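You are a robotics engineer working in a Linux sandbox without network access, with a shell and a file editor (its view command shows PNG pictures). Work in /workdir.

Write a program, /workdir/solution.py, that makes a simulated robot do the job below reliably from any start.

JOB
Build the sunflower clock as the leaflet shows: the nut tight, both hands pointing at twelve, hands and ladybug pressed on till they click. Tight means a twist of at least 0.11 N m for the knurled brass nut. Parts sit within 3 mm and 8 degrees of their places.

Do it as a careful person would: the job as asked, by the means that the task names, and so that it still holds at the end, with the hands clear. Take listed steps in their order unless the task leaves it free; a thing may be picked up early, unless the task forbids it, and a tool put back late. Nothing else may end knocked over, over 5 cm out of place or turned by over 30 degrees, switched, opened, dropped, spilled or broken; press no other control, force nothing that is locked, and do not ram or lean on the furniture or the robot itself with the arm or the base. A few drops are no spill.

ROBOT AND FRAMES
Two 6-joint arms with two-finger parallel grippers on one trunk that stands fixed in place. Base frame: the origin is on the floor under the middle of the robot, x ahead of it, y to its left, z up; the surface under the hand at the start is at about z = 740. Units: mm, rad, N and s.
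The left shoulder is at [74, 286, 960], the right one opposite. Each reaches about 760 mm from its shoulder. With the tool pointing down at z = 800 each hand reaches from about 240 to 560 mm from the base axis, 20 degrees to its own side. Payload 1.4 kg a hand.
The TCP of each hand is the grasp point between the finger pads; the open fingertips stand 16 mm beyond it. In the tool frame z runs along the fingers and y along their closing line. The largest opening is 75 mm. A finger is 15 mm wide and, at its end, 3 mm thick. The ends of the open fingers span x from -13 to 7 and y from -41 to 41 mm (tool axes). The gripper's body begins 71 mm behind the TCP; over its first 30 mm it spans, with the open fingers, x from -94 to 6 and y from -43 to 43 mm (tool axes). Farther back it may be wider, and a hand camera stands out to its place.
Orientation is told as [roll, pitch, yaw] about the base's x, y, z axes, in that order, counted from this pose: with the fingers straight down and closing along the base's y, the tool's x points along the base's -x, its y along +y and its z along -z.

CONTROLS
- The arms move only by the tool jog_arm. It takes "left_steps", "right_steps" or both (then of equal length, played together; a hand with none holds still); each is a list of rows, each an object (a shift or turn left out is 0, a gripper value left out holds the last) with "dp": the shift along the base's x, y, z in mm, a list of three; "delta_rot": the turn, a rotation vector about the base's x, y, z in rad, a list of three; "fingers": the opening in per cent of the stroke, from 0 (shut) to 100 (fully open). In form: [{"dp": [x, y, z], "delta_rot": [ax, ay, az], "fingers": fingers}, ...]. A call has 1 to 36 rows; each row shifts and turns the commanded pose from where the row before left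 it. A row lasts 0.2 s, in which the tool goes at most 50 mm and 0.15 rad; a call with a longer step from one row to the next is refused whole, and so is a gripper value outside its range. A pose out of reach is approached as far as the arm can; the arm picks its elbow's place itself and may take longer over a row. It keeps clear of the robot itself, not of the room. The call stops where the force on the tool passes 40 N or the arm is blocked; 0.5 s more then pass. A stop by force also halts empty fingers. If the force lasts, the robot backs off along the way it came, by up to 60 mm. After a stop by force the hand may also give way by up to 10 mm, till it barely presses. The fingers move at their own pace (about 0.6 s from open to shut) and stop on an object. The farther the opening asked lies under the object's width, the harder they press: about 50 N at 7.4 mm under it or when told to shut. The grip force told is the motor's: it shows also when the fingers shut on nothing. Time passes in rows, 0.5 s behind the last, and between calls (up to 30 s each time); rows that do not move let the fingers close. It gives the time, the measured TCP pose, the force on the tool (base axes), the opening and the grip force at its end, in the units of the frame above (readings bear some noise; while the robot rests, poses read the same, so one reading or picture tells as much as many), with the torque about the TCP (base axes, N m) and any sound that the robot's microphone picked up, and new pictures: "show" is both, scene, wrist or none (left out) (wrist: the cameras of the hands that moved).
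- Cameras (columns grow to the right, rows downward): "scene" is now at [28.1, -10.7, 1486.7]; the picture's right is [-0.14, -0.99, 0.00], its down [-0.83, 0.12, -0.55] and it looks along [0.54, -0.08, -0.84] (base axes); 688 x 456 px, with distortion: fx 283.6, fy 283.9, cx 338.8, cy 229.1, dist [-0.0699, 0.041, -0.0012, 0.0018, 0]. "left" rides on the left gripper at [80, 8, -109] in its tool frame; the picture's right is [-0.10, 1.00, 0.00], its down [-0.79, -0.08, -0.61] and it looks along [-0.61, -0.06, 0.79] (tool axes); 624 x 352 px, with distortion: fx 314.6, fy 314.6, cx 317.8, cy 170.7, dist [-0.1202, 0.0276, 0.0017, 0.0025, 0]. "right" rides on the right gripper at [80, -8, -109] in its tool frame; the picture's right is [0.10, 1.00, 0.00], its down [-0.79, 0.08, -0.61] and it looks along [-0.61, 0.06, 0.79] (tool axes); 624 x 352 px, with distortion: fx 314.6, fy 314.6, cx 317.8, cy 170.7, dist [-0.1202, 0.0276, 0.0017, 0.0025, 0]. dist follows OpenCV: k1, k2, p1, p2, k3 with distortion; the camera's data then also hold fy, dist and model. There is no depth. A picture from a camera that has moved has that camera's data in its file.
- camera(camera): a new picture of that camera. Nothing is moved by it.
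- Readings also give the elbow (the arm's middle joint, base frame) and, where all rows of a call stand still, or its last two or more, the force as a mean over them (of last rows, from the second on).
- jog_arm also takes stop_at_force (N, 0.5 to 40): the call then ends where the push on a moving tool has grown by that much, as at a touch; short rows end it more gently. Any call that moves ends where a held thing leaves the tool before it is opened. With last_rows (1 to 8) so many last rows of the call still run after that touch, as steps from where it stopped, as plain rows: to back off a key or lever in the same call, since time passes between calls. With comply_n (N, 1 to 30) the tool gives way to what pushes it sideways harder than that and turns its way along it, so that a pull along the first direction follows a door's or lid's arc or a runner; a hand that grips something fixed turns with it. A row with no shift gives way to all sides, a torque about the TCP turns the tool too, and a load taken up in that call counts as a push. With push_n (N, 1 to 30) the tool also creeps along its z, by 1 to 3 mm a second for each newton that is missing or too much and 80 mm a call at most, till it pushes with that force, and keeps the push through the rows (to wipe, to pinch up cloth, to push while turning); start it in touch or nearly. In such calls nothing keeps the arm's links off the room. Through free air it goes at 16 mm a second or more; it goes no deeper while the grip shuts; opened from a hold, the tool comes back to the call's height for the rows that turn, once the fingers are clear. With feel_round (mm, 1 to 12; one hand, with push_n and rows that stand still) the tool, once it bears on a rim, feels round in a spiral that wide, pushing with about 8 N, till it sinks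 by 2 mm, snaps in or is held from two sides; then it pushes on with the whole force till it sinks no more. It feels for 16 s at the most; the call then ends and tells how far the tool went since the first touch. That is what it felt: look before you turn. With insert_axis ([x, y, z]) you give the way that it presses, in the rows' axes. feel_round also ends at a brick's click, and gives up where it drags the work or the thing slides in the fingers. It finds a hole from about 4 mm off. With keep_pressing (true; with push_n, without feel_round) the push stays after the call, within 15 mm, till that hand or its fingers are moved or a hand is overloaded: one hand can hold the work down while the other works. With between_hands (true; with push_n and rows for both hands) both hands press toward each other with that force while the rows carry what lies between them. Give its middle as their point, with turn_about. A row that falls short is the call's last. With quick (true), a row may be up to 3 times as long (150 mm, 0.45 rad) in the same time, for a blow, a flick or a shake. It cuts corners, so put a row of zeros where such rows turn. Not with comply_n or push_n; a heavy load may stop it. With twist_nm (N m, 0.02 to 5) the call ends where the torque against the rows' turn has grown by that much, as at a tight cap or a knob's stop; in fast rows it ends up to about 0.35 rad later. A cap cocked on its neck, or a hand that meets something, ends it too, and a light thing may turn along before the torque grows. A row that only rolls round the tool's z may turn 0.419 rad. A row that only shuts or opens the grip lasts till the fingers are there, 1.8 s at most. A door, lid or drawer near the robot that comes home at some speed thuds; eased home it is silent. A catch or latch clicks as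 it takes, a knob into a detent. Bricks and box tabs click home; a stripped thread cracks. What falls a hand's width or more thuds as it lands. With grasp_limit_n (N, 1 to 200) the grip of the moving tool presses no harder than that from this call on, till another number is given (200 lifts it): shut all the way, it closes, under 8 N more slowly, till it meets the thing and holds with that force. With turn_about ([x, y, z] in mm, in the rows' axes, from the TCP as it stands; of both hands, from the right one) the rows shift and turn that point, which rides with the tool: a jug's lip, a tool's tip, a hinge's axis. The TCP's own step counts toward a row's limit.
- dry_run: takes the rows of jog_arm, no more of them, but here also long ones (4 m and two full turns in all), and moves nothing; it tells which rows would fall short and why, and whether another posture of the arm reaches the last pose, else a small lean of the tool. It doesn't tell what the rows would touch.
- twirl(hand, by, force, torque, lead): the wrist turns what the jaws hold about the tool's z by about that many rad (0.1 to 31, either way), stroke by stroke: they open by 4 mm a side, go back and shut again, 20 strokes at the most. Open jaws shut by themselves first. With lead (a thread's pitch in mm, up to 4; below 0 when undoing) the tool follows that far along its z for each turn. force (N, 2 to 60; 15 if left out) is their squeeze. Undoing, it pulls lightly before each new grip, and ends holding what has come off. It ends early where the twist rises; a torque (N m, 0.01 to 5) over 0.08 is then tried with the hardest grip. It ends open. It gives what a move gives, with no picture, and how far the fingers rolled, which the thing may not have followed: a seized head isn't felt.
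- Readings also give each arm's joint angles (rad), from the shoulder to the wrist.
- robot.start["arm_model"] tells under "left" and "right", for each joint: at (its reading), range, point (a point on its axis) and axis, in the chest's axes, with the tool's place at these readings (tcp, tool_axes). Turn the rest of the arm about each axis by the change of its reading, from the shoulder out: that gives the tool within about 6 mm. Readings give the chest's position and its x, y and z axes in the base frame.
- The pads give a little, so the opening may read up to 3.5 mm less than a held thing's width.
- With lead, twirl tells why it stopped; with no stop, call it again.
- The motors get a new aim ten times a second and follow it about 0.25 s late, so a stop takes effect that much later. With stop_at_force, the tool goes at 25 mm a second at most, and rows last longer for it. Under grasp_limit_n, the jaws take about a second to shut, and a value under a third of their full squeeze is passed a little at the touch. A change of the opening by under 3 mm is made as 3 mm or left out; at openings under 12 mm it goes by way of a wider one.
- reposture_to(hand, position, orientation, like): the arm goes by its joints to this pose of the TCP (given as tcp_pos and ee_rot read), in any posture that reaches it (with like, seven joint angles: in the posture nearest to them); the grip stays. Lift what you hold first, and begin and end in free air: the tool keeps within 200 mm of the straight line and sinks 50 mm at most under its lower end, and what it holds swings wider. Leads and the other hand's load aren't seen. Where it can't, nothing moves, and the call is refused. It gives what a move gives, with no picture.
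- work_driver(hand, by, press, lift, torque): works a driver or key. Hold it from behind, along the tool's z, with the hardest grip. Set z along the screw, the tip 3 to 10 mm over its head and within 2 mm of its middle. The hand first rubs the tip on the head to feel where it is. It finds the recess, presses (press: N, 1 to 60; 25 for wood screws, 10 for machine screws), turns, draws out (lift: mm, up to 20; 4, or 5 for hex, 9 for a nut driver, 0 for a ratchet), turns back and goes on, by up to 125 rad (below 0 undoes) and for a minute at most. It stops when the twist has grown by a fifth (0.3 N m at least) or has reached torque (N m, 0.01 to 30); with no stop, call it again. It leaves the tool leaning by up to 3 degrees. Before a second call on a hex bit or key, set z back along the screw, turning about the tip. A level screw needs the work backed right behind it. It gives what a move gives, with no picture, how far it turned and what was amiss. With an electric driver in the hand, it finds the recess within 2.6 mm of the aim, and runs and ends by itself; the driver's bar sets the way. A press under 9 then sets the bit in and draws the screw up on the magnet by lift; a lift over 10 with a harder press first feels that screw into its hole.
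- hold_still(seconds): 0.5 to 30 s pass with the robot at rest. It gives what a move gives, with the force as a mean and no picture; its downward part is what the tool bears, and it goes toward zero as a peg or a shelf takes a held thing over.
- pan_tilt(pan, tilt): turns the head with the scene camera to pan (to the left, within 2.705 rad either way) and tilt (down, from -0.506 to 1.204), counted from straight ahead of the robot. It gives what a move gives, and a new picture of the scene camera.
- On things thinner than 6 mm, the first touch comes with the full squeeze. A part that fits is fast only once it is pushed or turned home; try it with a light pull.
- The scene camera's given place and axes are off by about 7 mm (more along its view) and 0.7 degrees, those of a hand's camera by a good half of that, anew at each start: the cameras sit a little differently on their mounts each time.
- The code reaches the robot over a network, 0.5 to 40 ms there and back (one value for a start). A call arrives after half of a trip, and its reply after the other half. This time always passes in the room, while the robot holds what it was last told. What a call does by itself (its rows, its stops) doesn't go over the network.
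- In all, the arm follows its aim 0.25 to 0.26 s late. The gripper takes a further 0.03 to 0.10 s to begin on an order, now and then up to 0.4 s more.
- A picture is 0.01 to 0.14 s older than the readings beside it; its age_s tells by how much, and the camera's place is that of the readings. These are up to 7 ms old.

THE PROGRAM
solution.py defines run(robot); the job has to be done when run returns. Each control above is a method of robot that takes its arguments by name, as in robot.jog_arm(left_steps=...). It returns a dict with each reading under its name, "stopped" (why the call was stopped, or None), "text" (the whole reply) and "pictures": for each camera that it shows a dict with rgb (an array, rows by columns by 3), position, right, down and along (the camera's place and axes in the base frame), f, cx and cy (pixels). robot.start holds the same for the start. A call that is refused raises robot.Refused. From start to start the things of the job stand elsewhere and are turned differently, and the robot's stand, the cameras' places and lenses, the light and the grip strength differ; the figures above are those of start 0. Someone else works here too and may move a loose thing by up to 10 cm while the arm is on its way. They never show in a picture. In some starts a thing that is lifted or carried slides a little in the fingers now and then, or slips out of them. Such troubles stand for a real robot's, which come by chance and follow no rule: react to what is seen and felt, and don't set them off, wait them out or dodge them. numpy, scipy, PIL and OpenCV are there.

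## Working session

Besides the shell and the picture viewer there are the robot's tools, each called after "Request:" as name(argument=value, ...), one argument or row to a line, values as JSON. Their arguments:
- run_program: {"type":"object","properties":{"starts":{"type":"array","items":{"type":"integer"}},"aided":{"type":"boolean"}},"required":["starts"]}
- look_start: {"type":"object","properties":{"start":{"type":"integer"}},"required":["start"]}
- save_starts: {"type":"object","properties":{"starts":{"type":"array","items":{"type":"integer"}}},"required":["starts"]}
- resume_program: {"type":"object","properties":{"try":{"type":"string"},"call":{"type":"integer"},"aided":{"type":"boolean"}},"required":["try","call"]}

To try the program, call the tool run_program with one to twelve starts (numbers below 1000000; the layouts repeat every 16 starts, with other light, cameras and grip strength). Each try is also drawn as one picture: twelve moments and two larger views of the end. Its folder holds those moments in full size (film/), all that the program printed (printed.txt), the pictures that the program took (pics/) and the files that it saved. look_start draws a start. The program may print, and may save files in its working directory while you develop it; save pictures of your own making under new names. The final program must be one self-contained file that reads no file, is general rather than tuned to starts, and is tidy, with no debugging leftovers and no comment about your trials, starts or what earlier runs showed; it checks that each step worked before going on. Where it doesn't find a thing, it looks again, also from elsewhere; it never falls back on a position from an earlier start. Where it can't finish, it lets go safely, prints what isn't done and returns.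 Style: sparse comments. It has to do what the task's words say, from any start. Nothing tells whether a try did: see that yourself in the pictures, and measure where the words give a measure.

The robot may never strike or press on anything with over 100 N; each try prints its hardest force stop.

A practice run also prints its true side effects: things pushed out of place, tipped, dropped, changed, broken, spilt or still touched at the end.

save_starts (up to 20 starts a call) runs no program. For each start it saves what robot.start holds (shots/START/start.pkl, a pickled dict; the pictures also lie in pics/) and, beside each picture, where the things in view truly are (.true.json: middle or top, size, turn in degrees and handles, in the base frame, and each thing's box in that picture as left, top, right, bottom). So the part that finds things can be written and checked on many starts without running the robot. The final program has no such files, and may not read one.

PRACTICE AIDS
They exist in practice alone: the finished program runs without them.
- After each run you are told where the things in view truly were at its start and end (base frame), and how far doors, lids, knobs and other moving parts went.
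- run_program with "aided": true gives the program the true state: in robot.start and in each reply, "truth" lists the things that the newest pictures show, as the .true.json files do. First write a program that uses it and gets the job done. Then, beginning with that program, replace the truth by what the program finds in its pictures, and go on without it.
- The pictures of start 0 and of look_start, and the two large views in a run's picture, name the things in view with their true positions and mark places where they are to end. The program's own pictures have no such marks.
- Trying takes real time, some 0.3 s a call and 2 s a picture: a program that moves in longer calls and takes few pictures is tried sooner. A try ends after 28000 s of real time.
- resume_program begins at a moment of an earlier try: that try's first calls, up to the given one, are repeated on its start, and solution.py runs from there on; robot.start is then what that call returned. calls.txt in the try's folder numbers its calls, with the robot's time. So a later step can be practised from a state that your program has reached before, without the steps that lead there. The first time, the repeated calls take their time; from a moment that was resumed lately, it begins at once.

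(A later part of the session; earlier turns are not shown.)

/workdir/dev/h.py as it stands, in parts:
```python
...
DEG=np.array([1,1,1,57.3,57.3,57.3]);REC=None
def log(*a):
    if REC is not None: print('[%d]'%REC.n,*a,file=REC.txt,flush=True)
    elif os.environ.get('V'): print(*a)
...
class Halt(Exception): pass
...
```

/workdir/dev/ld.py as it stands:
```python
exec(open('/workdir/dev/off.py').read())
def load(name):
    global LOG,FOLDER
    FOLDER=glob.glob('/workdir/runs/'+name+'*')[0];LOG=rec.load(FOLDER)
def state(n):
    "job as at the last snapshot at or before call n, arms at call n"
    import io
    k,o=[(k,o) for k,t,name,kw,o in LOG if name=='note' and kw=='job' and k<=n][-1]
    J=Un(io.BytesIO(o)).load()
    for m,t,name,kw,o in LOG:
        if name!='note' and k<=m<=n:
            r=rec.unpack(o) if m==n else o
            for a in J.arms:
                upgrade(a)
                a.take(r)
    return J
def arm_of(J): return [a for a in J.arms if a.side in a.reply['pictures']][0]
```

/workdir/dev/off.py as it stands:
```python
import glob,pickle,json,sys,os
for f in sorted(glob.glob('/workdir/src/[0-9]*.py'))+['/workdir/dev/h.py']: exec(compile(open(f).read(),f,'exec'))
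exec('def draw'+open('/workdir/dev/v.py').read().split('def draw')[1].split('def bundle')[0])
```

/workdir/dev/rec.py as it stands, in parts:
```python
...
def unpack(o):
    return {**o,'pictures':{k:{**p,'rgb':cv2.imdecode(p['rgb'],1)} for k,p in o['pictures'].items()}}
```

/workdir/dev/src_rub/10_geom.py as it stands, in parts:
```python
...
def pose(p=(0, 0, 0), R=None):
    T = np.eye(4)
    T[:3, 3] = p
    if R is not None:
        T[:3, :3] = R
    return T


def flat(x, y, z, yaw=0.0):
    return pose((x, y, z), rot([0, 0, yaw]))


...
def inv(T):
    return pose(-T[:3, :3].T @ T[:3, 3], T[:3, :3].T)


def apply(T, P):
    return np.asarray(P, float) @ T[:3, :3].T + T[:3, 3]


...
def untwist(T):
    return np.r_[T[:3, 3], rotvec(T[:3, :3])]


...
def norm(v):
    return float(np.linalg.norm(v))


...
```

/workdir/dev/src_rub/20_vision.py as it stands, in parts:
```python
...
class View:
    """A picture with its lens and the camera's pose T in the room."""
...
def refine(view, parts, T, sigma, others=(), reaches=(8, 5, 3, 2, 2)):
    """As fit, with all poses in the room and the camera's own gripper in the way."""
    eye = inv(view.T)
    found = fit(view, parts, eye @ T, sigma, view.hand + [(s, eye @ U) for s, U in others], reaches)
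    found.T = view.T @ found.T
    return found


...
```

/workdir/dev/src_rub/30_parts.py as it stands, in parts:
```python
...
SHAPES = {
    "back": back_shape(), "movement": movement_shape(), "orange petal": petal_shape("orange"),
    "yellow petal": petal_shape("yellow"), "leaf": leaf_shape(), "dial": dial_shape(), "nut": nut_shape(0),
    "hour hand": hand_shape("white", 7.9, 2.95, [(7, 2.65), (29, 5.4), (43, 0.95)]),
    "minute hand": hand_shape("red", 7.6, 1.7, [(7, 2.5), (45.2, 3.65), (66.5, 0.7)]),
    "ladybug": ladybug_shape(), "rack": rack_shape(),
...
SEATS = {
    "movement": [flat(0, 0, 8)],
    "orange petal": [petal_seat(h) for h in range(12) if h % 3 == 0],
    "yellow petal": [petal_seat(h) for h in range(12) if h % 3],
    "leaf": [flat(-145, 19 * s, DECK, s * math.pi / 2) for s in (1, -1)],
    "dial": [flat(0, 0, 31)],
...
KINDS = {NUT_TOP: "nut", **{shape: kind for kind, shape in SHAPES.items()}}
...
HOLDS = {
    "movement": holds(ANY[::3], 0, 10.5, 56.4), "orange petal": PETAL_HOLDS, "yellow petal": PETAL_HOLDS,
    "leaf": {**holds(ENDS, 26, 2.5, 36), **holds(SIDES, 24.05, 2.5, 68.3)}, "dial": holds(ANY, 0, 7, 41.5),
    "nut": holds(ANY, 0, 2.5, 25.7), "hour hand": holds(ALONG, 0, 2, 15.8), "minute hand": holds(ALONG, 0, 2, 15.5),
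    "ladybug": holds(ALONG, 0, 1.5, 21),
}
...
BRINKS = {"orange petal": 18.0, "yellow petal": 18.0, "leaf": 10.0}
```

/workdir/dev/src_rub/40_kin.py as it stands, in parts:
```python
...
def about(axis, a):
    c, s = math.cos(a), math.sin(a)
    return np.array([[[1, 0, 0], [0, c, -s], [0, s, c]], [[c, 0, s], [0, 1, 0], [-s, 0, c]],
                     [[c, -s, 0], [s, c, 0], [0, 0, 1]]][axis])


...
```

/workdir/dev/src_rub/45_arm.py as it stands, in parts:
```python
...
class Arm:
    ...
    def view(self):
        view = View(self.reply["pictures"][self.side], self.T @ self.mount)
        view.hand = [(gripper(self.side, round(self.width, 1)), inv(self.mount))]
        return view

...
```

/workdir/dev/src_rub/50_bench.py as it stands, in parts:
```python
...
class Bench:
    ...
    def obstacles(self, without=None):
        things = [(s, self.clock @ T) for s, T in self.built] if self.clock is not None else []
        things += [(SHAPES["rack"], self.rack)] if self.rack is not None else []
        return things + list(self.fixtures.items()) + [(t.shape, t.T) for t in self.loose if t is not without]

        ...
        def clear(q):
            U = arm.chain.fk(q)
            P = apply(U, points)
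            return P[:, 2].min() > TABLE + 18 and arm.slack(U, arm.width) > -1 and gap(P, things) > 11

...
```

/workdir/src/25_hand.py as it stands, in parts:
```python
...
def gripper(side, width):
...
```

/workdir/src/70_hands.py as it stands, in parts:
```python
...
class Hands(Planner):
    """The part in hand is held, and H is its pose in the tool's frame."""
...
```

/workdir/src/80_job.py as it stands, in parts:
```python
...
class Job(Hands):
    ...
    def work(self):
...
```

View /workdir/view/s.png

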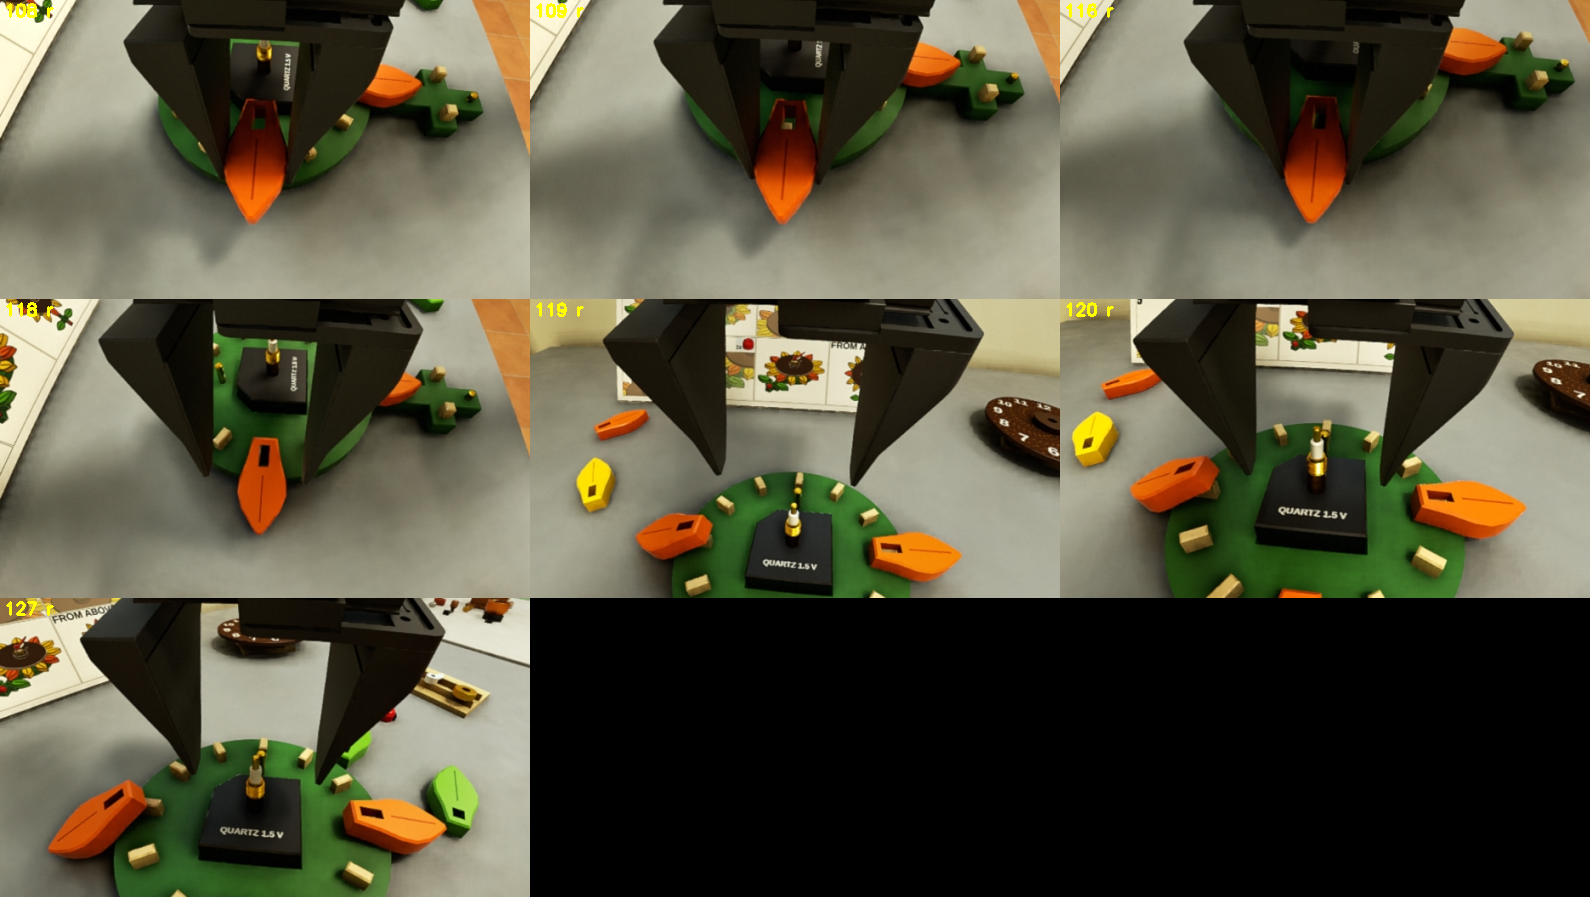

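```bash
cd /workdir && cat dev/tr.py; cat > dev/t40.py <<'EOF'
exec(open('/workdir/dev/ld.py').read())
load(sys.argv[1]);a,b=map(int,sys.argv[2:4]);kind=sys.argv[4]
for n,t,name,kw,o in LOG:
    if name!='note' and a<=n<=b and 'truth' in o:
        for x in o['truth']:
            if kind in x['name']: print(n,x['name'],x['centre'],x['yaw'],x.get('tilt'))
        print()
EOF
python dev/t40.py 037_start47 105 120 orange
```

```text
# truth of seated petals and leaves relative to the clock, whenever it changes: tr.py RUN
exec(open('/workdir/dev/ld.py').read());import re
load(sys.argv[1]);last={};hist={};C=None
for n,t,name,kw,o in LOG:
    if name=='note' or not isinstance(o,dict) or not o.get('truth'): continue
    th=o['truth'];b=[x for x in th if 'back' in x['name']]
    if b: C=flat(b[0]['centre'][0],b[0]['centre'][1],740,math.radians(b[0]['yaw'])+math.pi/2)@flat(48.5,0,0);cy=b[0]['yaw']+90
    else: continue
    for x in th:
        p=apply(inv(C),x['centre'])
        if np.hypot(*p[:2])<110 and 'petal' in x['name'] and p[2]<24.5:
            a=math.degrees(math.atan2(p[1],p[0]));h=round(a/30)%12;key=(12-h)%12;v=np.array([x.get('tilt',0),p[2],(x['yaw']-cy-30*h+180)%360-180])
        elif 'leaf' in x['name'] and abs(p[0]+145)<10 and abs(p[1])<50 and p[2]<24.5:
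            key=20+(p[1]>0);v=np.array([x.get('tilt',0),p[2],(x['yaw']-cy-90*np.sign(p[1])+180)%360-180])
        else: continue
        if key not in last or (np.abs(v-last[key])>[1.5,1.5,2.5]).any(): hist.setdefault(key,[]).append('%d:%.0f/%.0f/%.0f'%(n,*v));last[key]=v
for k in sorted(hist): print(k,' '.join(hist[k]),'END %.0f/%.0f/%.0f'%tuple(last[k]))
105 orange petal [452.0, 26.0, 747.0] 120.0 0
105 orange petal [556.0, -238.0, 763.0] -89.0 3
105 orange petal [708.0, 89.0, 747.0] -40.0 0
105 orange petal [465.0, -151.0, 763.0] -179.0 0

106 orange petal [452.0, 26.0, 747.0] 120.0 0
106 orange petal [556.0, -238.0, 763.0] -89.0 3
106 orange petal [708.0, 89.0, 747.0] -40.0 0
106 orange petal [465.0, -151.0, 763.0] -179.0 0

107 orange petal [450.0, 26.0, 748.0] 121.0 1
107 orange petal [556.0, -238.0, 763.0] -89.0 3
107 orange petal [708.0, 89.0, 747.0] -40.0 0
107 orange petal [465.0, -151.0, 763.0] -179.0 0

108 orange petal [550.0, -64.0, 798.0] 92.0 1
108 orange petal [556.0, -238.0, 763.0] -89.0 3
108 orange petal [708.0, 89.0, 747.0] -40.0 0
108 orange petal [465.0, -151.0, 763.0] -179.0 0

109 orange petal [549.0, -56.0, 783.0] 92.0 1
109 orange petal [556.0, -238.0, 763.0] -89.0 3
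109 orange petal [708.0, 89.0, 747.0] -40.0 0
109 orange petal [465.0, -151.0, 763.0] -179.0 0

110 orange petal [556.0, -56.0, 783.0] 92.0 1
110 orange petal [556.0, -238.0, 763.0] -89.0 3
110 orange petal [708.0, 89.0, 747.0] -40.0 0
110 orange petal [465.0, -151.0, 763.0] -179.0 0

111 orange petal [553.0, -57.0, 784.0] 92.0 1
111 orange petal [556.0, -238.0, 763.0] -89.0 3
111 orange petal [708.0, 89.0, 747.0] -40.0 0
111 orange petal [465.0, -151.0, 763.0] -179.0 0

112 orange petal [552.0, -57.0, 778.0] 92.0 1
112 orange petal [556.0, -238.0, 763.0] -89.0 3
112 orange petal [708.0, 89.0, 747.0] -40.0 0
112 orange petal [465.0, -151.0, 763.0] -179.0 0

113 orange petal [553.0, -57.0, 774.0] 92.0 2
113 orange petal [556.0, -238.0, 763.0] -89.0 3
113 orange petal [708.0, 89.0, 747.0] -40.0 0
113 orange petal [465.0, -151.0, 763.0] -179.0 0

114 orange petal [553.0, -56.0, 772.0] 92.0 5
114 orange petal [556.0, -238.0, 763.0] -89.0 4
114 orange petal [708.0, 89.0, 747.0] -40.0 0
114 orange petal [465.0, -151.0, 763.0] -179.0 0

115 orange petal [553.0, -56.0, 770.0] 91.0 8
115 orange petal [556.0, -238.0, 763.0] -89.0 4
115 orange petal [708.0, 89.0, 747.0] -40.0 0
115 orange petal [465.0, -151.0, 763.0] -179.0 0

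116 orange petal [553.0, -56.0, 770.0] 91.0 8
116 orange petal [556.0, -238.0, 763.0] -89.0 4
116 orange petal [708.0, 89.0, 747.0] -40.0 0
116 orange petal [465.0, -151.0, 763.0] -179.0 0

117 orange petal [553.0, -56.0, 761.0] 91.0 26
117 orange petal [556.0, -238.0, 763.0] -89.0 4
117 orange petal [708.0, 89.0, 747.0] -40.0 0
117 orange petal [465.0, -151.0, 763.0] -179.0 0

118 orange petal [553.0, -56.0, 761.0] 91.0 26
118 orange petal [556.0, -238.0, 763.0] -89.0 4
118 orange petal [708.0, 89.0, 747.0] -40.0 0
118 orange petal [465.0, -151.0, 763.0] -179.0 0

119 orange petal [553.0, -56.0, 761.0] 91.0 26
119 orange petal [556.0, -238.0, 763.0] -89.0 4
119 orange petal [708.0, 89.0, 747.0] -40.0 0
119 orange petal [465.0, -151.0, 763.0] -179.0 0

120 orange petal [553.0, -56.0, 761.0] 91.0 26
120 orange petal [556.0, -238.0, 763.0] -89.0 4
120 orange petal [708.0, 89.0, 747.0] -40.0 0
120 orange petal [465.0, -151.0, 763.0] -179.0 0
```

```bash
cd /workdir && for r in 037_start47 037_start40 031_start24; do echo $r; grep -E "PLAN|landed|bedded|settled" runs/$r/log.txt | awk '{n=substr($1,2)+0} n<383' | sed 's/  */ /g' | awk '/PLAN/{p=$0; sub(/.*\(/,"(",p); sub(/seat.*/,"",p)} /landed/{l=l" | "$3" "$0; s=$0; sub(/.*\] \[/,"",s)} /landed/{print "   ",$0} /bedded/{print "   ",$0,p} /settled/{print "   ",$0}' | cut -c1-120 | grep -E "bedded|landed" | sed 's/ -0\. / 0 /g' | head -70; done
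```

```text
037_start47
    [22] landed 8.0 [-1.3 0.1 6. ] [-1.7 0 5.2 0.3 0.1 0.1] [1.2, 0.3, 5.9] 
    [30] landed None [0.6 0.1 3.2] [ 0.6 0.2 0.3 0.2 0.3 0 ] [-0.3, -0.3, 4.3] 
    [32] bedded [ 1.7 0.6 2. 0.2 0 0. ] ('right', -0.35, 0.0) 
    [49] landed None [-1.4 1.2 7.4] [-1.9 0.6 -0.3 -0.2 -0.7 0.2] [-1.9, -0.4, 3.4] 
    [51] bedded [-1.4 1. 0.8 -0.3 -0.9 0.4] ('right', 0.0, 3.14) 
    [79] landed 11.0 [1. 0.2 9.5] [ 1.2 0.1 8.7 0.3 -0.8 0.4] [0.5, 0.3, 3.2] 
    [87] landed None [-0.7 -0.7 10.9] [-0.4 -0.2 -1.7 0.2 0 0.1] [-0.9, -0.8, 2.3] 
    [89] bedded [-0.8 -0.2 -0.9 0.2 0.1 0.1] ('right', 0.0, 3.14) 
    [114] landed None [ 1.4 -1. 7.2] [ 1.4 -0.8 3.8 0.1 0.9 0.2] [-3.8, -0.7, 4.8] 
    [116] bedded [ 2.1 -1.7 3.6 -0.1 0.7 0.2] ('right', 0.25, 3.14) 
    [149] landed 11.0 [-0.7 0.6 9.4] [-0.4 0.4 7.9 -0.4 0.1 0 ] [-2.0, -0.8, 3.0] 
    [156] landed None [0.7 0.5 8. ] [-0.4 -0.7 -0.7 -0.5 0.2 0.2] [-3.9, -0.1, 2.1] 
    [158] bedded [ 0.4 0.8 0.4 -0.3 0.1 0.1] ('right', 0.0, 0) 
    [171] landed 11.0 [0.6 0. 9.8] [ 0.7 0.3 9.2 -0.5 -0.3 0. ] [-1.6, -0.9, 4.5] 
    [178] landed None [-0.5 0 8.5] [-0.9 0. -2.3 0.1 0.2 0. ] [0.1, -0.5, 2.2] 
    [180] bedded [-1.6 0. -1.5 0.1 0.3 0.1] ('right', 0.0, 3.14) 
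    [192] landed None [-0.1 -0.6 6.8] [-0.4 -1.4 -2.7 -0.6 0.3 0.5] [-1.5, -0.2, 2.2] 
    [194] bedded [-0.1 -0.8 -1.4 -0.9 0.2 0.8] ('right', 0.25, 3.14) 
    [240] landed 11.0 [ 0.1 -1.6 8.9] [ 0.2 -2. 8. -0.5 -0.7 -0.1] [-0.2, -1.2, 5.3] 
    [248] landed None [-0.4 0.5 7.9] [ 0.7 -1.4 -2.6 -0.3 -0.5 0.2] [-0.1, -1.1, 3.8] 
    [250] bedded [ 0. -1.4 -1.8 -0.3 -0.3 0.3] ('right', -0.5, 3.14) 
    [263] landed 11.0 [ 1.8 -1.6 10.8] [ 1.8 -1.4 9.5 -0.4 0.1 0 ] [-0.9, -0.2, 4.0] 
    [269] landed 11.0 [ 1.4 -1. 10. ] [ 2. -1.1 8.8 0.1 0.1 0.1] [0.6, -0.2, 4.1] 
    [276] landed 11.0 [ 2.4 -2. 9.7] [ 2.1 -1.6 8.7 -0.3 -0.3 0.1] [-0.6, 0.3, 4.3] 
    [281] landed None [-1. 0.9 4.7] [-1.4 1. -0.4 0.5 0.7 0.2] [-0.4, -0.2, 3.8] 
    [283] bedded [-0.2 0. 1. 0.3 0.5 0.1] ('right', -0.2, 0) 
    [297] landed None [0.3 0.2 6.5] [ 0.9 0.6 -1.7 1.4 0.6 0.2] [-0.8, -0.2, 2.7] 
    [299] bedded [ 0.9 0 -0.9 1.3 0.8 0.2] ('right', 0.0, 0) 
    [314] landed None [ 0.7 -0.3 2.8] [-0.4 -0.7 -0.4 -0.2 0.8 0.1] [-3.6, -0.4, 3.5] 
    [316] bedded [ 1.2 -0.6 1.1 -0.2 0.7 0 ] ('right', -0.35, 0) 
    [338] landed None [-0.1 0.6 8.3] [-0.1 0.4 -3.2 -0.3 0.3 -0.2] [-1.7, -0.3, 0.6] 
    [340] bedded [ 0.4 0.7 -1.8 -0.1 0. -0.2] ('right', -0.2, 0) 
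    [364] landed None [-0.4 -0.2 8.2] [-0.3 1.2 -2.6 0.5 -0.3 -0.1] [-1.3, -0.4, 8.2] 
    [366] bedded [-0.5 0.6 -1.8 0.4 -0.3 0 ] ('right', 0.0, 3.14) 
    [379] landed None [1.7 0.2 8. ] [ 0.9 0.3 -2. 0.8 0.1 -0.4] [1.3, 1.6, 5.5] 
    [381] bedded [ 1.2 0.3 -0.7 0.8 0.1 -0.4] ('right', 0.0, 0) 
037_start40
    [29] landed None [-0.6 -0.3 4.8] [-0.1 -0.8 2.9 0.6 -0.3 0.1] [0.9, 0.2, 4.5] 
    [31] bedded [-0.1 -2.2 -0.7 0.2 -0.4 -0.4] ('right', 0.0, 4.71) 
    [68] landed None [-0.9 -0.1 7.7] [-1.7 0.1 -2.3 0.5 -0.1 -0.1] [0.1, 0.4, 4.6] 
    [70] bedded [-1.8 0. -1.5 0.5 -0.2 -0.1] ('right', 0.0, 3.14) 
    [83] landed None [0.8 0.8 6.4] [ 1.2 0.8 -2.3 0.8 0. 0.2] [1.3, -0.9, 3.4] 
    [85] bedded [-0.5 1.2 -0.4 0.8 0.6 0.1] ('left', 0.25, 0) 
    [108] landed None [-0.2 -0.1 9.5] [-2. -1.2 -1.1 -1.6 0 0.1] [-3.3, -1.8, 3.6] 
    [110] bedded [-2.2 -0.6 1.6 -1.5 0 0.1] ('right', 0.0, 3.14) 
031_start24
    [19] landed None [ 0.5 0 5.1] [-0.5 -1.3 0.1 -0.1 0.4 -0.2] [1.3, -0.1, 2.8] 
    [55] landed None [-1. 0.1 7.2] [-1.2 0.2 -2.2 0.3 -0.5 0 ] [-2.0, -1.5, 2.3] 
    [69] landed None [-0.8 0. 6. ] [-1.1 0.3 -0.2 0. 0.1 -0.1] [3.3, 1.5, 4.2] 
    [86] landed None [-0.5 -0.2 8.3] [-0.7 1.5 -1.7 1.8 0.3 0 ] [3.0, -0.6, 5.8] 
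    [185] landed None [-0.5 -0.6 6.5] [-1.3 -1. -0.1 -0.7 -0.3 0.1] [-4.9, -1.7, 3.6] 
    [201] landed 11.0 [ 2. -0.9 9.4] [ 2.7 -0.8 6.9 0.2 0.2 0.3] [-2.3, 2.3, 5.5] 
    [211] landed None [-0.7 0.3 5.5] [-0.3 0.2 -2.2 0.1 -0.6 0.3] [-3.0, 2.4, 3.5] 
    [227] landed None [2.1 1.2 8.6] [ 3.1 1.4 2.7 0.7 -0.5 0.1] [-0.9, -0.4, 5.8] 
    [264] landed None [-1.4 0.9 8.1] [-1.5 0.2 -1.6 0.1 0.4 0.1] [-0.2, -0.1, 6.3] 
    [289] landed None [-1. 0. 8.4] [-1.2 0. -1. -0.5 -0.1 0.2] [1.0, 0.7, 5.3] 
    [303] landed None [-0.9 -0.6 0.9] [-1.3 -0.1 0.6 -0.6 0.9 -0.2] [0.7, -0.5, 6.0] 
    [350] landed None [0.4 1.5 9.8] [-0.5 2.4 -1.3 0.1 0 -0.1] [4.3, -2.9, 2.8] 
    [374] landed 11.0 [0. 0.3 9.5] [ 0.4 0.7 6.4 0.3 -0.1 0 ] [0.1, 1.9, 5.5] 
```

```bash
cd /workdir && cat dev/off.py dev/rec.py; cat > dev/t41.py <<'EOF'
# estimate minus truth at each hover
exec(open('/workdir/dev/ld.py').read());import re
rows=[]
for run in sys.argv[1:]:
    load(run);TR={n:o['truth'] for n,t,name,kw,o in LOG if name!='note' and isinstance(o,dict) and o.get('truth')}
    for line in open(FOLDER+'/log.txt'):
        n=int(line[1:line.index(']')]) if line[0]=='[' else 0
        if 'PLAN' in line:
            kind=re.search(r'PLAN ([a-z ]+) \[',line).group(1);way=re.search(r"\((.*)\)",line);way=way and way.group(1)
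            sxy=np.array(re.search(r'seat \[(.*?)\]',line).group(1).split(),float);first=True
            seat=min(SEATS[kind],key=lambda s:norm(s[:2,3]-sxy))
        if ' hover ' in line and kind in BRINKS and n in TR and first:
            first=False
            est=np.array(re.search(r'hover \[(.*?)\]',line).group(1).split(),float)
            b=[x for x in TR[n] if 'back' in x['name']]
            if not b: continue
            b=b[0];C=flat(b['centre'][0],b['centre'][1],740,math.radians(b['yaw'])+math.pi/2)@flat(48.5,0,0)
            c=[x for x in TR[n] if kind in x['name']]
            if not c: continue
            x=max(c,key=lambda x:x['centre'][2])
            T=flat(*x['centre'],math.radians(x['yaw']))@flat(-24 if kind=='leaf' else -21.3,0,-7)
            tr=untwist(inv(C@seat)@T)*DEG
            print(run,n,kind[:4],way,'err',(est-tr)[[0,1,2,5]],'tilt',est[4],x.get('tilt'));rows.append((est-tr)[[0,1,2,5]])
print(np.mean(rows,0),np.std(rows,0))
EOF
python dev/t41.py 037_start47 037_start40 031_start24 030_start42 2>&1 | sed 's/  */ /g' | awk '$2<400' 
```

```text
import glob,pickle,json,sys,os
for f in sorted(glob.glob('/workdir/src/[0-9]*.py'))+['/workdir/dev/h.py']: exec(compile(open(f).read(),f,'exec'))
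exec('def draw'+open('/workdir/dev/v.py').read().split('def draw')[1].split('def bundle')[0])
import pickle,time,cv2,numpy as np
class Rec:
    def __init__(s,r):
        s._r=r;s.start=r.start;s.Refused=r.Refused;s.f=open('log.pkl','wb');s.tag='';s.n=0;s.extra=None;s.save('start',{},r.start)
    def save(s,name,kw,o):
        o=dict(o);o['pictures']={k:{**p,'rgb':cv2.imencode('.png',p['rgb'],[16,1])[1]} for k,p in o.get('pictures',{}).items()}
        pickle.dump((s.n,s.tag,name,kw,o),s.f);s.f.flush()
    def note(s,what,x): pickle.dump((s.n,s.tag,'note',what,x),s.f)
    def __getattr__(s,name):
        fn=getattr(s._r,name)
        def call(**kw):
            o=fn(**kw);s.n+=1;s.save(name,kw,o);return o
        return call
def load(path):
    out=[]
    with open(path+'/log.pkl','rb') as f:
        while 1:
            try: out.append(pickle.load(f))
            except EOFError: return out
def unpack(o):
    return {**o,'pictures':{k:{**p,'rgb':cv2.imdecode(p['rgb'],1)} for k,p in o['pictures'].items()}}
037_start47 41 oran 'right', 0.0, 3.14 err [-1. -1. -0.5 0.2] tilt -0.0 1
037_start47 74 oran 'right', 0.0, 3.14 err [-0.5 0.3 -2.9 -0.7] tilt -0.3 2
037_start47 109 oran 'right', 0.25, 3.14 err [-2.1 0.1 -3.7 -0.9] tilt 0.4 1
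037_start47 145 oran 'right', 0.0, 0 err [ 0.5 -1.1 -0.4 0. ] tilt 0.2 0
037_start47 167 yell 'right', 0.0, 3.14 err [-1. 0.5 -1.9 -1. ] tilt 0.6 1
037_start47 188 yell 'right', 0.25, 3.14 err [-0.3 -1.7 -3.2 -0.5] tilt 0.4 1
037_start47 234 yell 'right', -0.5, 3.14 err [-3.2 0.1 -3.6 0.1] tilt 0.1 1
037_start47 258 yell 'right', -0.2, 0 err [ 0.6 -0.7 -0.2 -1. ] tilt 0.1 0
037_start47 291 yell 'right', 0.0, 0 err [ 1.4 0.6 -2.5 0.1] tilt -0.2 1
037_start47 307 yell 'right', -0.35, 0 err [ 0.3 1.2 -0.7 -0.2] tilt -0.2 2
037_start47 334 yell 'right', -0.2, 0 err [ 0.5 0.9 -2. -0.1] tilt 0.3 0
037_start47 360 yell 'right', 0.0, 3.14 err [-0.8 0.7 -2. -0.9] tilt 0.4 1
037_start47 374 leaf 'right', 0.0, 0 err [ 0.2 1.5 -2.2 0.7] tilt 0.1 0
037_start40 63 oran 'right', 0.0, 3.14 err [-2.2 -0.4 -2.5 0. ] tilt 0.2 1
037_start40 79 oran 'left', 0.25, 0 err [ 0.2 0.3 -0.8 0. ] tilt 0.1 1
037_start40 103 oran 'right', 0.0, 3.14 err [-1.4 -0.2 -0.9 0.1] tilt -0.2 1
031_start24 51 oran 'right', 0.0, 3.14 err [-0.4 0.2 -1.5 -0.1] tilt 0.4 0
031_start24 65 oran 'right', 0.0, 3.14 err [ 0.1 -0.3 -0.2 -0.1] tilt -0.2 1
031_start24 80 oran 'left', -0.5, 3.14 err [-1.2 -0.1 -0.4 0.1] tilt -0.3 1
031_start24 181 oran 'right', -0.63, 0 err [-0.5 -1.3 0.7 -0.1] tilt 0.1 1
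031_start24 196 yell 'left', -0.2, 3.14 err [-2.4 -0.4 -2.1 0.3] tilt 0.4 1
031_start24 222 yell 'left', -0.2, 3.14 err [-2.5 -0.7 -2.8 -0.1] tilt 0.4 1
031_start24 256 yell 'right', 0.0, 3.14 err [-0.6 0.5 -2.1 -0.8] tilt -0.1 1
031_start24 284 yell 'right', 0.0, 3.14 err [-0.7 0.4 -1.6 -0.8] tilt 1.0 1
031_start24 299 yell 'right', -0.63, 1.57 err [-0.2 -0.1 0. -0.1] tilt -0.6 1
031_start24 342 yell 'left', -0.5, -1.57 err [-0.2 -0.7 -0.8 -1.3] tilt -0.1 2
031_start24 370 yell 'right', 0.25, 3.14 err [-2.3 2.4 -0.7 0.1] tilt -0.0 1
030_start42 44 oran 'right', 0.0, 3.14 err [-0.7 -1. -1.2 -0.1] tilt 0.4 1
030_start42 63 oran 'left', -0.35, 1.57 err [-0.1 1.9 -0.3 0.1] tilt 0.1 1
030_start42 78 oran 'left', -0.35, -1.57 err [0.6 1.3 0.8 0.5] tilt 0.3 1
[-3.7 1.1 0.2 -6.7] [26.2 6.1 6.6 30.2]
```

```bash
cd /workdir && cp -r src dev/src_037 && cat > dev/rp.py <<'EOF'
# replay of a recorded run: replay(name, upto) -> job
exec(open('/workdir/dev/ld.py').read())
class Stub:
    class Refused(Exception): pass
    def __init__(s,L,upto):
        s.L=[(n,name,kw,o) for n,t,name,kw,o in L if name!='note'];s.start=rec.unpack(s.L[0][3]);s.n=0;s.upto=upto;s.off=0;s.last=s.start
    def __getattr__(s,name):
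        def call(**kw):
            if s.n>=s.upto or s.n+1>=len(s.L): raise Halt()
            s.n+=1;n,nm,k,o=s.L[s.n]
            if nm!=name or ('show' in kw and kw['show']!=k['show']) or set(kw)!=set(k): print('DIVERGED at',n);raise Halt()
            s.last=rec.unpack(o);return s.last
        return call
def replay(name,upto=9999):
    global STUB,JOB
    load(name);STUB=Stub(LOG,upto);JOB=Job(STUB)
    try: JOB.work()
    except (Halt,Trouble) as e: pass
    return JOB
def true_clock(tr):
    b=[x for x in tr if 'back' in x['name']]
    return flat(b[0]['centre'][0],b[0]['centre'][1],740,math.radians(b[0]['yaw'])+math.pi/2)@flat(48.5,0,0) if b else None
EOF
cat > dev/t42.py <<'EOF'
exec(open('/workdir/dev/rp.py').read())
import copy
OUT=[];cur={}
ih=Hands.in_hand;hv=Hands.hover
def in_hand(s,arm,view,reaches,sigma,*a,**k):
    if reaches==(6,4,3,2,2): cur.clear();cur.update(n=STUB.n,kind=s.held.kind,way=(arm.side,)+s.way[1:],H0=s.H.copy(),T0=arm.T,mount=arm.mount,width=arm.width,pic0=arm.reply['pictures'][arm.side],tr0=STUB.last.get('truth'))
    return ih(s,arm,view,reaches,sigma,*a,**k)
def hover(s,arm,seat,h):
    hv(s,arm,seat,h)
    if cur and s.held.kind in BRINKS:
        OUT.append(dict(cur,n1=STUB.n,seat=seat,clock=s.clock,T1=arm.T,H1=s.H.copy(),pic1=arm.reply['pictures'][arm.side],tr1=STUB.last.get('truth'),others=[(KINDS.get(a),U) for a,U in s.obstacles() if a in KINDS],built=[(KINDS[a],U) for a,U in s.built]));cur.clear()
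Hands.in_hand=in_hand;Hands.hover=hover
t=time.time();replay(sys.argv[1],int(sys.argv[2]));print(STUB.n,len(OUT),time.time()-t)
pickle.dump(OUT,open('/workdir/dev/hov_%s.pkl'%sys.argv[1],'wb'))
EOF
(python dev/t42.py 037_start47 383 & python dev/t42.py 037_start40 112; wait)
```

```text
112 3 32.90092396736145
383 13 76.8272316455841
```

```bash
cd /workdir && cat > dev/t43.py <<'EOF'
exec(open('/workdir/dev/rp.py').read())
D=sum([pickle.load(open(f,'rb')) for f in sorted(glob.glob('/workdir/dev/hov_*.pkl'))],[])
def mk(d,k):
    v=View(d['pic%d'%k],d['T%d'%k]@d['mount']);v.hand=[(gripper(d['way'][0],round(d['width'],1)),inv(d['mount']))];return v
def true_part(tr,kind,near):
    x=min([x for x in tr if kind in x['name']],key=lambda x:norm(np.array(x['centre'])-near))
    return flat(*x['centre'],math.radians(x['yaw']))@flat(-24 if kind=='leaf' else -21.3,0,-7)
def fitH(d,k,H,sigma,reaches=(6,4,3,2,2)):
    x,z,_=HOLDS[d['kind']][d['way'][2]];pinch=flat(x,0,z+3,d['way'][2]);T=d['T%d'%k]
    f=refine(d['v%d'%k],[(SHAPES[d['kind']],inv(pinch))],T@H@pinch,sigma,[],reaches);return inv(T)@f.T@inv(pinch),f.share
for d in D: d['v0'],d['v1']=mk(d,0),mk(d,1)
def err(d,H):
    C=true_clock(d['tr1']);P=true_part(d['tr1'],d['kind'],(d['T1']@H)[:3,3])
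    e=(untwist(inv(d['clock']@d['seat'])@d['T1']@H)-untwist(inv(C@d['seat'])@P))*DEG
    s=math.cos(d['way'][2]);return e[[0,1,2,4,5]]*[s,s,1,s,1]
V={'H0':lambda d:(d['H0'],0),'as run':lambda d:(d['H1'],0),
 'z1.5':lambda d:fitH(d,0,d['H0'],[2,1,1.5,0.015,0.015,0.08]),
 'z3':lambda d:fitH(d,0,d['H0'],[3,1,3,0.015,0.015,0.08],(8,6,4,3,2,2)),
 'z3 hover':lambda d:fitH(d,1,d['H0'],[3,1,3,0.015,0.015,0.08],(8,6,4,3,2,2)),
 'bias':lambda d:fitH(d,0,d['H0']@pose((0,0,1.5)),[2,1,0.3,0.015,0.015,0.08]),
 'bias z1':lambda d:fitH(d,0,d['H0']@pose((0,0,1.5)),[2,1,1,0.015,0.015,0.08]),
}
for k,f in V.items():
    R=[f(d) for d in D];E=np.array([err(d,H) for d,(H,_) in zip(D,R)])
    print('%-9s'%k,E.mean(0),E.std(0),'share %.2f'%np.mean([s for _,s in R]),'z',E[:,2])
for d in D:
    P=true_part(d['tr0'],d['kind'],(d['T0']@d['H0'])[:3,3]);C=true_clock(d['tr1']);P1=true_part(d['tr1'],d['kind'],(d['T1']@d['H1'])[:3,3])
    print(d['n'],d['way'],'take: est-true',(d['T0']@d['H0']-P)[:3,3],'true z',P[2,3]-740,'hover: part',(d['T1']@d['H1']-P1)[:3,3],'seat',(d['clock']@d['seat']-C@d['seat'])[:3,3])
EOF
python dev/t43.py
```

```text
H0        [ 0.4  0.2 -2.1  0.3 -0.3] [1.  0.8 1.2 0.4 0.7] share 0.00 z [-2.9 -0.8 -1.2 -0.8 -3.4 -3.8 -0.3 -2.3 -3.2 -3.8 -0.3 -3.7 -1.1 -2.  -2.4 -2.2]
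as run    [ 1.   0.3 -1.9 -0.1 -0.3] [0.8 0.8 1.1 0.3 0.5] share 0.00 z [-2.5 -0.8 -0.9 -0.5 -2.9 -3.7 -0.4 -1.9 -3.2 -3.6 -0.2 -2.5 -0.7 -2.  -2.  -2.2]
z1.5      [ 0.6  0.2 -1.3  0.2 -0.2] [0.8 0.8 1.1 0.4 0.5] share 0.85 z [-1.6 -0.7 -0.5 -0.2 -2.3 -2.7 -0.4 -1.4 -3.2 -3.   0.5 -1.7  0.3 -0.  -1.5 -1.8]
z3        [ 0.4  0.2 -1.   0.3 -0.2] [0.7 0.8 1.1 0.4 0.5] share 0.86 z [-1.3 -0.8 -0.3 -0.1 -2.2 -1.6 -0.4 -1.4 -3.4 -2.7  0.7 -1.1  0.7  0.4 -1.4 -1.6]
z3 hover  [ 0.1  0.2 -0.5  0.3 -0.2] [0.6 0.8 0.8 0.4 0.5] share 0.90 z [-0.  -0.5  0.   0.4 -1.8 -1.7 -0.2 -0.3 -1.4 -1.5  0.6 -0.3  0.2  0.4 -0.5 -1.4]
bias      [ 0.2  0.2 -0.7  0.4 -0.2] [0.7 0.8 1.2 0.5 0.6] share 0.84 z [-1.3  0.6  0.2  0.5 -2.  -2.2  1.2 -0.9 -1.8 -2.4  1.2 -2.1  0.3 -0.5 -1.  -0.6]
bias z1   [ 0.3  0.2 -0.8  0.4 -0.2] [0.7 0.8 1.1 0.4 0.5] share 0.85 z [-1.2  0.5 -0.   0.2 -2.1 -1.9  0.3 -1.1 -2.1 -2.7  0.9 -1.5  0.4  0.1 -1.2 -1.3]
61 ('right', 0.0, 3.141592653589793) take: est-true [-3.9  1.   0.8] true z 1.0 hover: part [-4.7  0.7 -1.8] seat [-7.   0.4  0.7]
77 ('left', 0.25, 0) take: est-true [-16.8   5.6  -1.4] true z 1.0 hover: part [-12.6   4.   -1.4] seat [-12.4   3.8  -0.6]
101 ('right', 0.0, 3.141592653589793) take: est-true [-4.8  1.  -0.1] true z 1.0 hover: part [-5.6 -0.  -0.7] seat [-5.5 -1.3  0.2]
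39 ('right', 0.0, 3.141592653589793) take: est-true [-14.6   4.6   0.7] true z 1.0 hover: part [-11.9   3.5  -0.8] seat [-11.    2.5  -0.3]
72 ('right', 0.0, 3.141592653589793) take: est-true [-15.2   4.5  -0.8] true z 1.0 hover: part [-12.9   3.2  -1.4] seat [-13.5   3.5   1.6]
107 ('right', 0.25, 3.141592653589793) take: est-true [-14.8   5.5  -1.8] true z 1.0 hover: part [-12.    4.4  -2.4] seat [-11.7   6.5   1.4]
143 ('right', 0.0, 0) take: est-true [-13.    5.4   0.5] true z 1.0 hover: part [-10.6   3.7  -0.6] seat [-10.1   4.6  -0.2]
165 ('right', 0.0, 3.141592653589793) take: est-true [-14.5   2.6   0.4] true z 1.0 hover: part [-12.    2.1  -1.6] seat [-13.2   2.3   0.4]
186 ('right', 0.25, 3.141592653589793) take: est-true [-15.4   4.1   3.5] true z 1.0 hover: part [-11.7   3.   -1.7] seat [-10.1   2.8   1.5]
232 ('right', -0.5, 3.141592653589793) take: est-true [-13.    9.6   2.2] true z 1.0 hover: part [-11.9   6.1  -3.5] seat [-13.1   2.9   0.2]
256 ('right', -0.2, 0) take: est-true [-15.7   4.5   0.9] true z 1.0 hover: part [-12.3   4.7   0.4] seat [-13.3   4.5   0.7]
289 ('right', 0.0, 0) take: est-true [-14.8   5.4  -0.4] true z 1.0 hover: part [-12.8   3.1  -0.9] seat [-12.    1.9   1.6]
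305 ('right', -0.35, 0) take: est-true [-13.    6.4  -0.1] true z 1.0 hover: part [-10.8   5.   -0.7] seat [-11.2   3.9   0.1]
332 ('right', -0.2, 0) take: est-true [-12.5   3.2  -0.7] true z 1.0 hover: part [-9.1  4.2 -0.7] seat [-10.    3.4   1.4]
358 ('right', 0.0, 3.141592653589793) take: est-true [-14.7   4.4  -0.2] true z 1.0 hover: part [-13.4   2.1  -1.3] seat [-14.    3.1   0.8]
372 ('right', 0.0, 0) take: est-true [-12.8   1.9  -2.1] true z 1.0 hover: part [-14.5   3.3  -0.1] seat [-13.6   2.    2.2]
```

```bash
cd /workdir && cat > dev/t44.py <<'EOF'
exec(open('/workdir/dev/rp.py').read())
OUT=[]
st=Hands.settled
def settled(s,view,kind,seat,others,wide=False):
    if kind in BRINKS and not wide: OUT.append(dict(n=STUB.n,kind=kind,seat=seat,clock=s.clock,pic=[a for a in s.arms if a.side in STUB.last['pictures']][0].reply['pictures'],T=view.T,side=list(STUB.last['pictures'])[0],width=s.working.width,mount=s.working.mount,others=[(KINDS[a],U) for a,U in others],tr=STUB.last.get('truth')))
    return st(s,view,kind,seat,others,wide)
Hands.settled=settled
replay(sys.argv[1],int(sys.argv[2]));print(STUB.n,len(OUT))
pickle.dump(OUT,open('/workdir/dev/set_%s.pkl'%sys.argv[1],'wb'))
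EOF
(python dev/t44.py 037_start47 422 & python dev/t44.py 037_start40 112; wait)
cat > dev/t45.py <<'EOF'
exec(open('/workdir/dev/rp.py').read())
D=sum([pickle.load(open(f,'rb')) for f in sorted(glob.glob('/workdir/dev/set_*.pkl'))],[])
for d in D:
    if d['n']>392: continue
    v=View(d['pic'][d['side']],d['T']);v.hand=[(gripper(d['side'],round(d['width'],1)),inv(d['mount']))]
    kind,seat,clock=d['kind'],d['seat'],d['clock'];others=[(SHAPES[k],U) for k,U in d['others']]
    out=[]
    b=BRINKS[kind]
    for at,a in (((b,0,0),0),((b,0,0),0.12),((b,0,0),0.26),((7,0,9),0.45),((7,0,5),0.35)):
        piv=(at[0],0,0)
        T=clock@seat@pose(at)@pose(R=about(1,a))
        f=refine(v,[(SHAPES[kind],pose((-at[0],0,0)))],T,[1,1,0.7,0.02,0.06,0.06] if at[2]==0 else [2,1,2,0.04,0.08,0.06],others,(6,4,3,2,2))
        E=untwist(inv(clock@seat)@f.T@pose((-at[0],0,0)))*DEG
        out.append('%.2f/%3d %4.1f %4.1f %4.1f'%(f.share,f.count,E[0],E[2],E[4]))
    x=min([x for x in d['tr'] if kind in x['name']],key=lambda x:norm(np.array(x['centre'])-apply(true_clock(d['tr'])@seat,(21,0,7))))
    print(d['n'],kind[:3],x['tilt'],' | '.join(out))
EOF
python dev/t45.py
```

```text
112 3
422 57
72 ora 0 0.98/ 82 -0.3  0.7  0.9 | 0.98/ 85 -0.4  0.8  2.1 | 0.82/ 62 -0.8  4.1 11.5 | 0.64/ 64 -0.2 11.8 25.3 | 0.74/ 57 -0.6  7.3 16.8
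87 ora 2 0.99/ 98  0.1  0.3  1.2 | 0.99/ 94  0.0  1.2  3.7 | 0.85/ 79 -0.1  3.7 11.2 | 0.77/ 66 -0.6 10.8 19.5 | 0.81/ 73 -0.5  8.1 16.3
112 ora 11 0.95/ 84 -1.6  2.4  4.9 | 0.96/ 88 -1.5  3.1  7.2 | 1.00/ 94 -1.2  4.3 11.6 | 0.82/ 82 -1.2 11.2 26.5 | 0.85/ 81 -1.0  6.5 14.0
53 ora 3 0.93/ 80 -1.1  0.9  1.5 | 1.00/ 88 -0.8  1.7  4.3 | 0.84/ 76 -1.2  3.9 11.3 | 0.72/ 71 -1.1 11.4 26.4 | 0.75/ 72 -1.5  6.8 17.9
91 ora 0 0.88/ 75 -0.3  0.4  0.2 | 0.90/ 70 -0.1  1.0  2.9 | 0.74/ 57 -0.5  3.9 11.2 | 0.59/ 59 -0.5 11.4 26.0 | 0.69/ 59 -1.0  7.5 19.2
118 ora 26 0.88/ 84  2.7  0.8  3.6 | 0.87/ 86  2.6  2.3  9.0 | 0.87/ 88  2.1  5.4 17.4 | 0.98/ 96  2.9 10.0 27.5 | 1.00/100  2.6  8.6 26.0
127 ora 10 0.97/ 79  0.0  3.1  9.0 | 0.97/ 76 -0.1  3.4  9.7 | 0.97/ 76 -0.2  3.7 10.1 | 0.97/ 74 -1.3  6.2 11.7 | 0.97/ 75 -0.7  4.9 10.9
127 ora 0 0.00/  0 -0.0 -0.0  0.0 | 0.00/  0  0.1  2.1  6.9 | 0.00/  0  0.6  4.6 14.9 | 0.00/  0  0.7 12.0 25.8 | 0.00/  0  0.4  7.4 20.1
127 ora 25 0.03/  2  0.0 -0.0 -0.1 | 0.05/  3  0.1  2.5  7.9 | 0.04/  2  0.6  4.4 14.7 | 0.12/  7  0.4 11.7 29.3 | 0.15/ 10 -0.2  6.3 23.6
160 ora 1 0.90/ 82  0.4  0.4  1.3 | 0.90/ 81  0.4  0.7  2.0 | 0.61/ 45  1.2  5.5 17.3 | 0.67/ 46 -0.5 11.3 18.7 | 0.68/ 49  0.6  8.1 17.0
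182 yel 3 0.94/ 80 -1.1  0.6  1.1 | 0.92/ 80 -0.8  1.3  3.5 | 0.77/ 69 -1.3  4.4 12.5 | 0.70/ 70 -1.1 11.3 26.5 | 0.77/ 74 -1.7  7.1 17.8
196 yel 2 0.97/ 89  0.5 -0.2 -0.8 | 0.96/ 93  0.1  1.9  5.9 | 0.91/ 89 -0.2  3.8 11.3 | 0.82/ 82  0.2 11.3 27.3 | 0.85/ 85 -0.4  7.2 17.2
252 yel 1 0.99/ 59  0.6  0.3  1.2 | 0.99/ 61  0.4  0.2  1.6 | 0.95/ 59  0.1  0.3  2.2 | 0.33/ 29  0.4 12.0 25.1 | 0.39/ 31 -0.3  7.9 17.5
285 yel 3 0.97/ 79  0.3  1.1  3.7 | 0.97/ 76  0.2  1.4  4.1 | 0.91/ 68 -0.2  2.0  5.5 | 0.39/ 22  0.5 11.8 25.5 | 0.55/ 36 -0.5  7.3 16.3
301 yel 4 0.89/ 81  0.0  1.5  4.4 | 0.90/ 76 -0.1  1.7  5.0 | 0.85/ 71 -0.3  2.2  6.5 | 0.45/ 28  0.4 12.0 25.7 | 0.70/ 59 -1.6  6.3 11.6
318 yel 3 0.99/ 78  0.3  0.7  1.5 | 0.99/ 72  0.2  0.9  1.9 | 0.40/ 24  0.3  4.4 14.1 | 0.39/ 17  1.6 11.8 25.3 | 0.41/ 23  0.7  6.6 15.1
342 yel 6 0.96/ 75 -0.1  1.6  5.5 | 0.98/ 71 -0.3  1.8  5.8 | 0.98/ 71 -0.5  2.2  6.4 | 0.35/ 18  1.2 12.2 24.5 | 0.63/ 41 -0.4  6.9 13.6
368 yel 2 0.95/ 80 -0.4  0.4  0.8 | 0.95/ 85 -0.4  0.6  1.9 | 0.84/ 75 -0.8  4.4 13.1 | 0.71/ 71 -0.6 11.4 27.1 | 0.76/ 72 -0.8  6.6 17.6
383 lea 7 0.72/ 61  0.2  0.8  6.4 | 0.71/ 60  0.1  1.0  6.7 | 0.72/ 60  0.0  1.2  7.1 | 0.42/ 26  1.8 11.6 25.6 | 0.54/ 38  2.1  7.0 16.4
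391 ora 0 0.00/  0  0.0 -0.0  0.0 | 0.00/  0  0.1  2.1  6.9 | 0.00/  0  0.6  4.6 14.9 | 0.00/  0  0.7 12.0 25.8 | 0.00/  0  0.4  7.4 20.1
391 ora 25 0.05/  4 -0.2 -0.0  0.4 | 0.14/ 11  0.1  2.9  9.3 | 0.12/  8  0.5  4.8 15.7 | 0.16/  9  1.1 12.6 25.3 | 0.09/  6  0.7  7.7 19.4
391 ora 11 0.86/ 72  0.2  2.9  9.6 | 0.85/ 68  0.1  3.3 10.2 | 0.85/ 67  0.0  3.7 10.8 | 0.19/ 13  1.0 11.6 25.0 | 0.86/ 67 -0.7  5.3 11.8
391 ora 2 0.78/ 49  0.6  1.0  2.1 | 0.77/ 43  0.6  1.0  2.3 | 0.39/ 18  0.5  4.4 14.3 | 0.54/ 25 -0.1 10.8 17.9 | 0.56/ 26  2.0  8.7 17.0
391 yel 5 0.83/ 53 -0.0  1.7  5.2 | 0.82/ 51 -0.1  2.2  6.4 | 0.74/ 46 -0.3  3.3  9.7 | 0.24/ 13 -0.1 12.0 24.3 | 0.62/ 35  1.1  6.1 15.3
391 yel 2 0.72/ 32  0.4  0.8  1.7 | 0.68/ 28  0.1  1.3  3.7 | 0.27/  9  0.7  4.8 15.4 | 0.62/ 26 -0.8 10.1 21.3 | 0.62/ 26  1.0  8.2 20.3
391 yel 3 0.93/ 46  0.4  0.9  2.7 | 0.93/ 45  0.4  1.4  3.9 | 0.87/ 41  0.2  1.8  5.0 | 0.37/ 13 -0.3 11.4 19.8 | 0.37/ 14  1.6  8.4 17.3
391 yel 4 1.00/ 92 -0.1  1.8  5.4 | 1.00/ 92 -0.1  2.3  6.3 | 0.99/ 91 -0.2  2.7  7.1 | 0.89/ 75 -0.7  7.4 12.9 | 0.94/ 83 -0.5  5.2  9.6
391 yel 5 1.00/ 29  0.5  0.8  2.5 | 1.00/ 29  0.1  1.9  5.8 | 0.89/ 23  0.2  4.2 13.2 | 0.38/  8  0.2 11.2 25.3 | 0.88/ 21  0.1  6.3 17.4
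391 yel 4 0.63/ 21  0.4  1.3  3.5 | 0.65/ 20  0.0  1.6  4.9 | 0.32/  9  0.2  4.3 13.9 | 0.38/  7  1.4 12.3 25.0 | 0.31/  7  0.7  7.9 19.6
391 yel 7 0.95/ 60  0.3  2.1  6.5 | 0.95/ 60  0.1  2.3  6.8 | 0.95/ 59  0.0  2.4  7.1 | 0.42/ 21  1.1 12.5 23.2 | 0.97/ 58 -2.0  4.6  7.8
391 yel 3 1.00/ 11  0.5  0.5  1.5 | 1.00/ 10 -0.2  1.9  6.0 | 0.97/  9 -0.2  4.4 13.9 | 0.65/  7  0.1 12.1 25.5 | 0.97/  9 -0.2  6.5 19.4
391 lea 7 0.00/  0  0.0 -0.0  0.0 | 0.00/  0  0.1  1.2  6.9 | 0.00/  0  0.3  2.6 14.9 | 0.00/  0  0.7 12.0 25.8 | 0.00/  0  0.4  7.4 20.1
```

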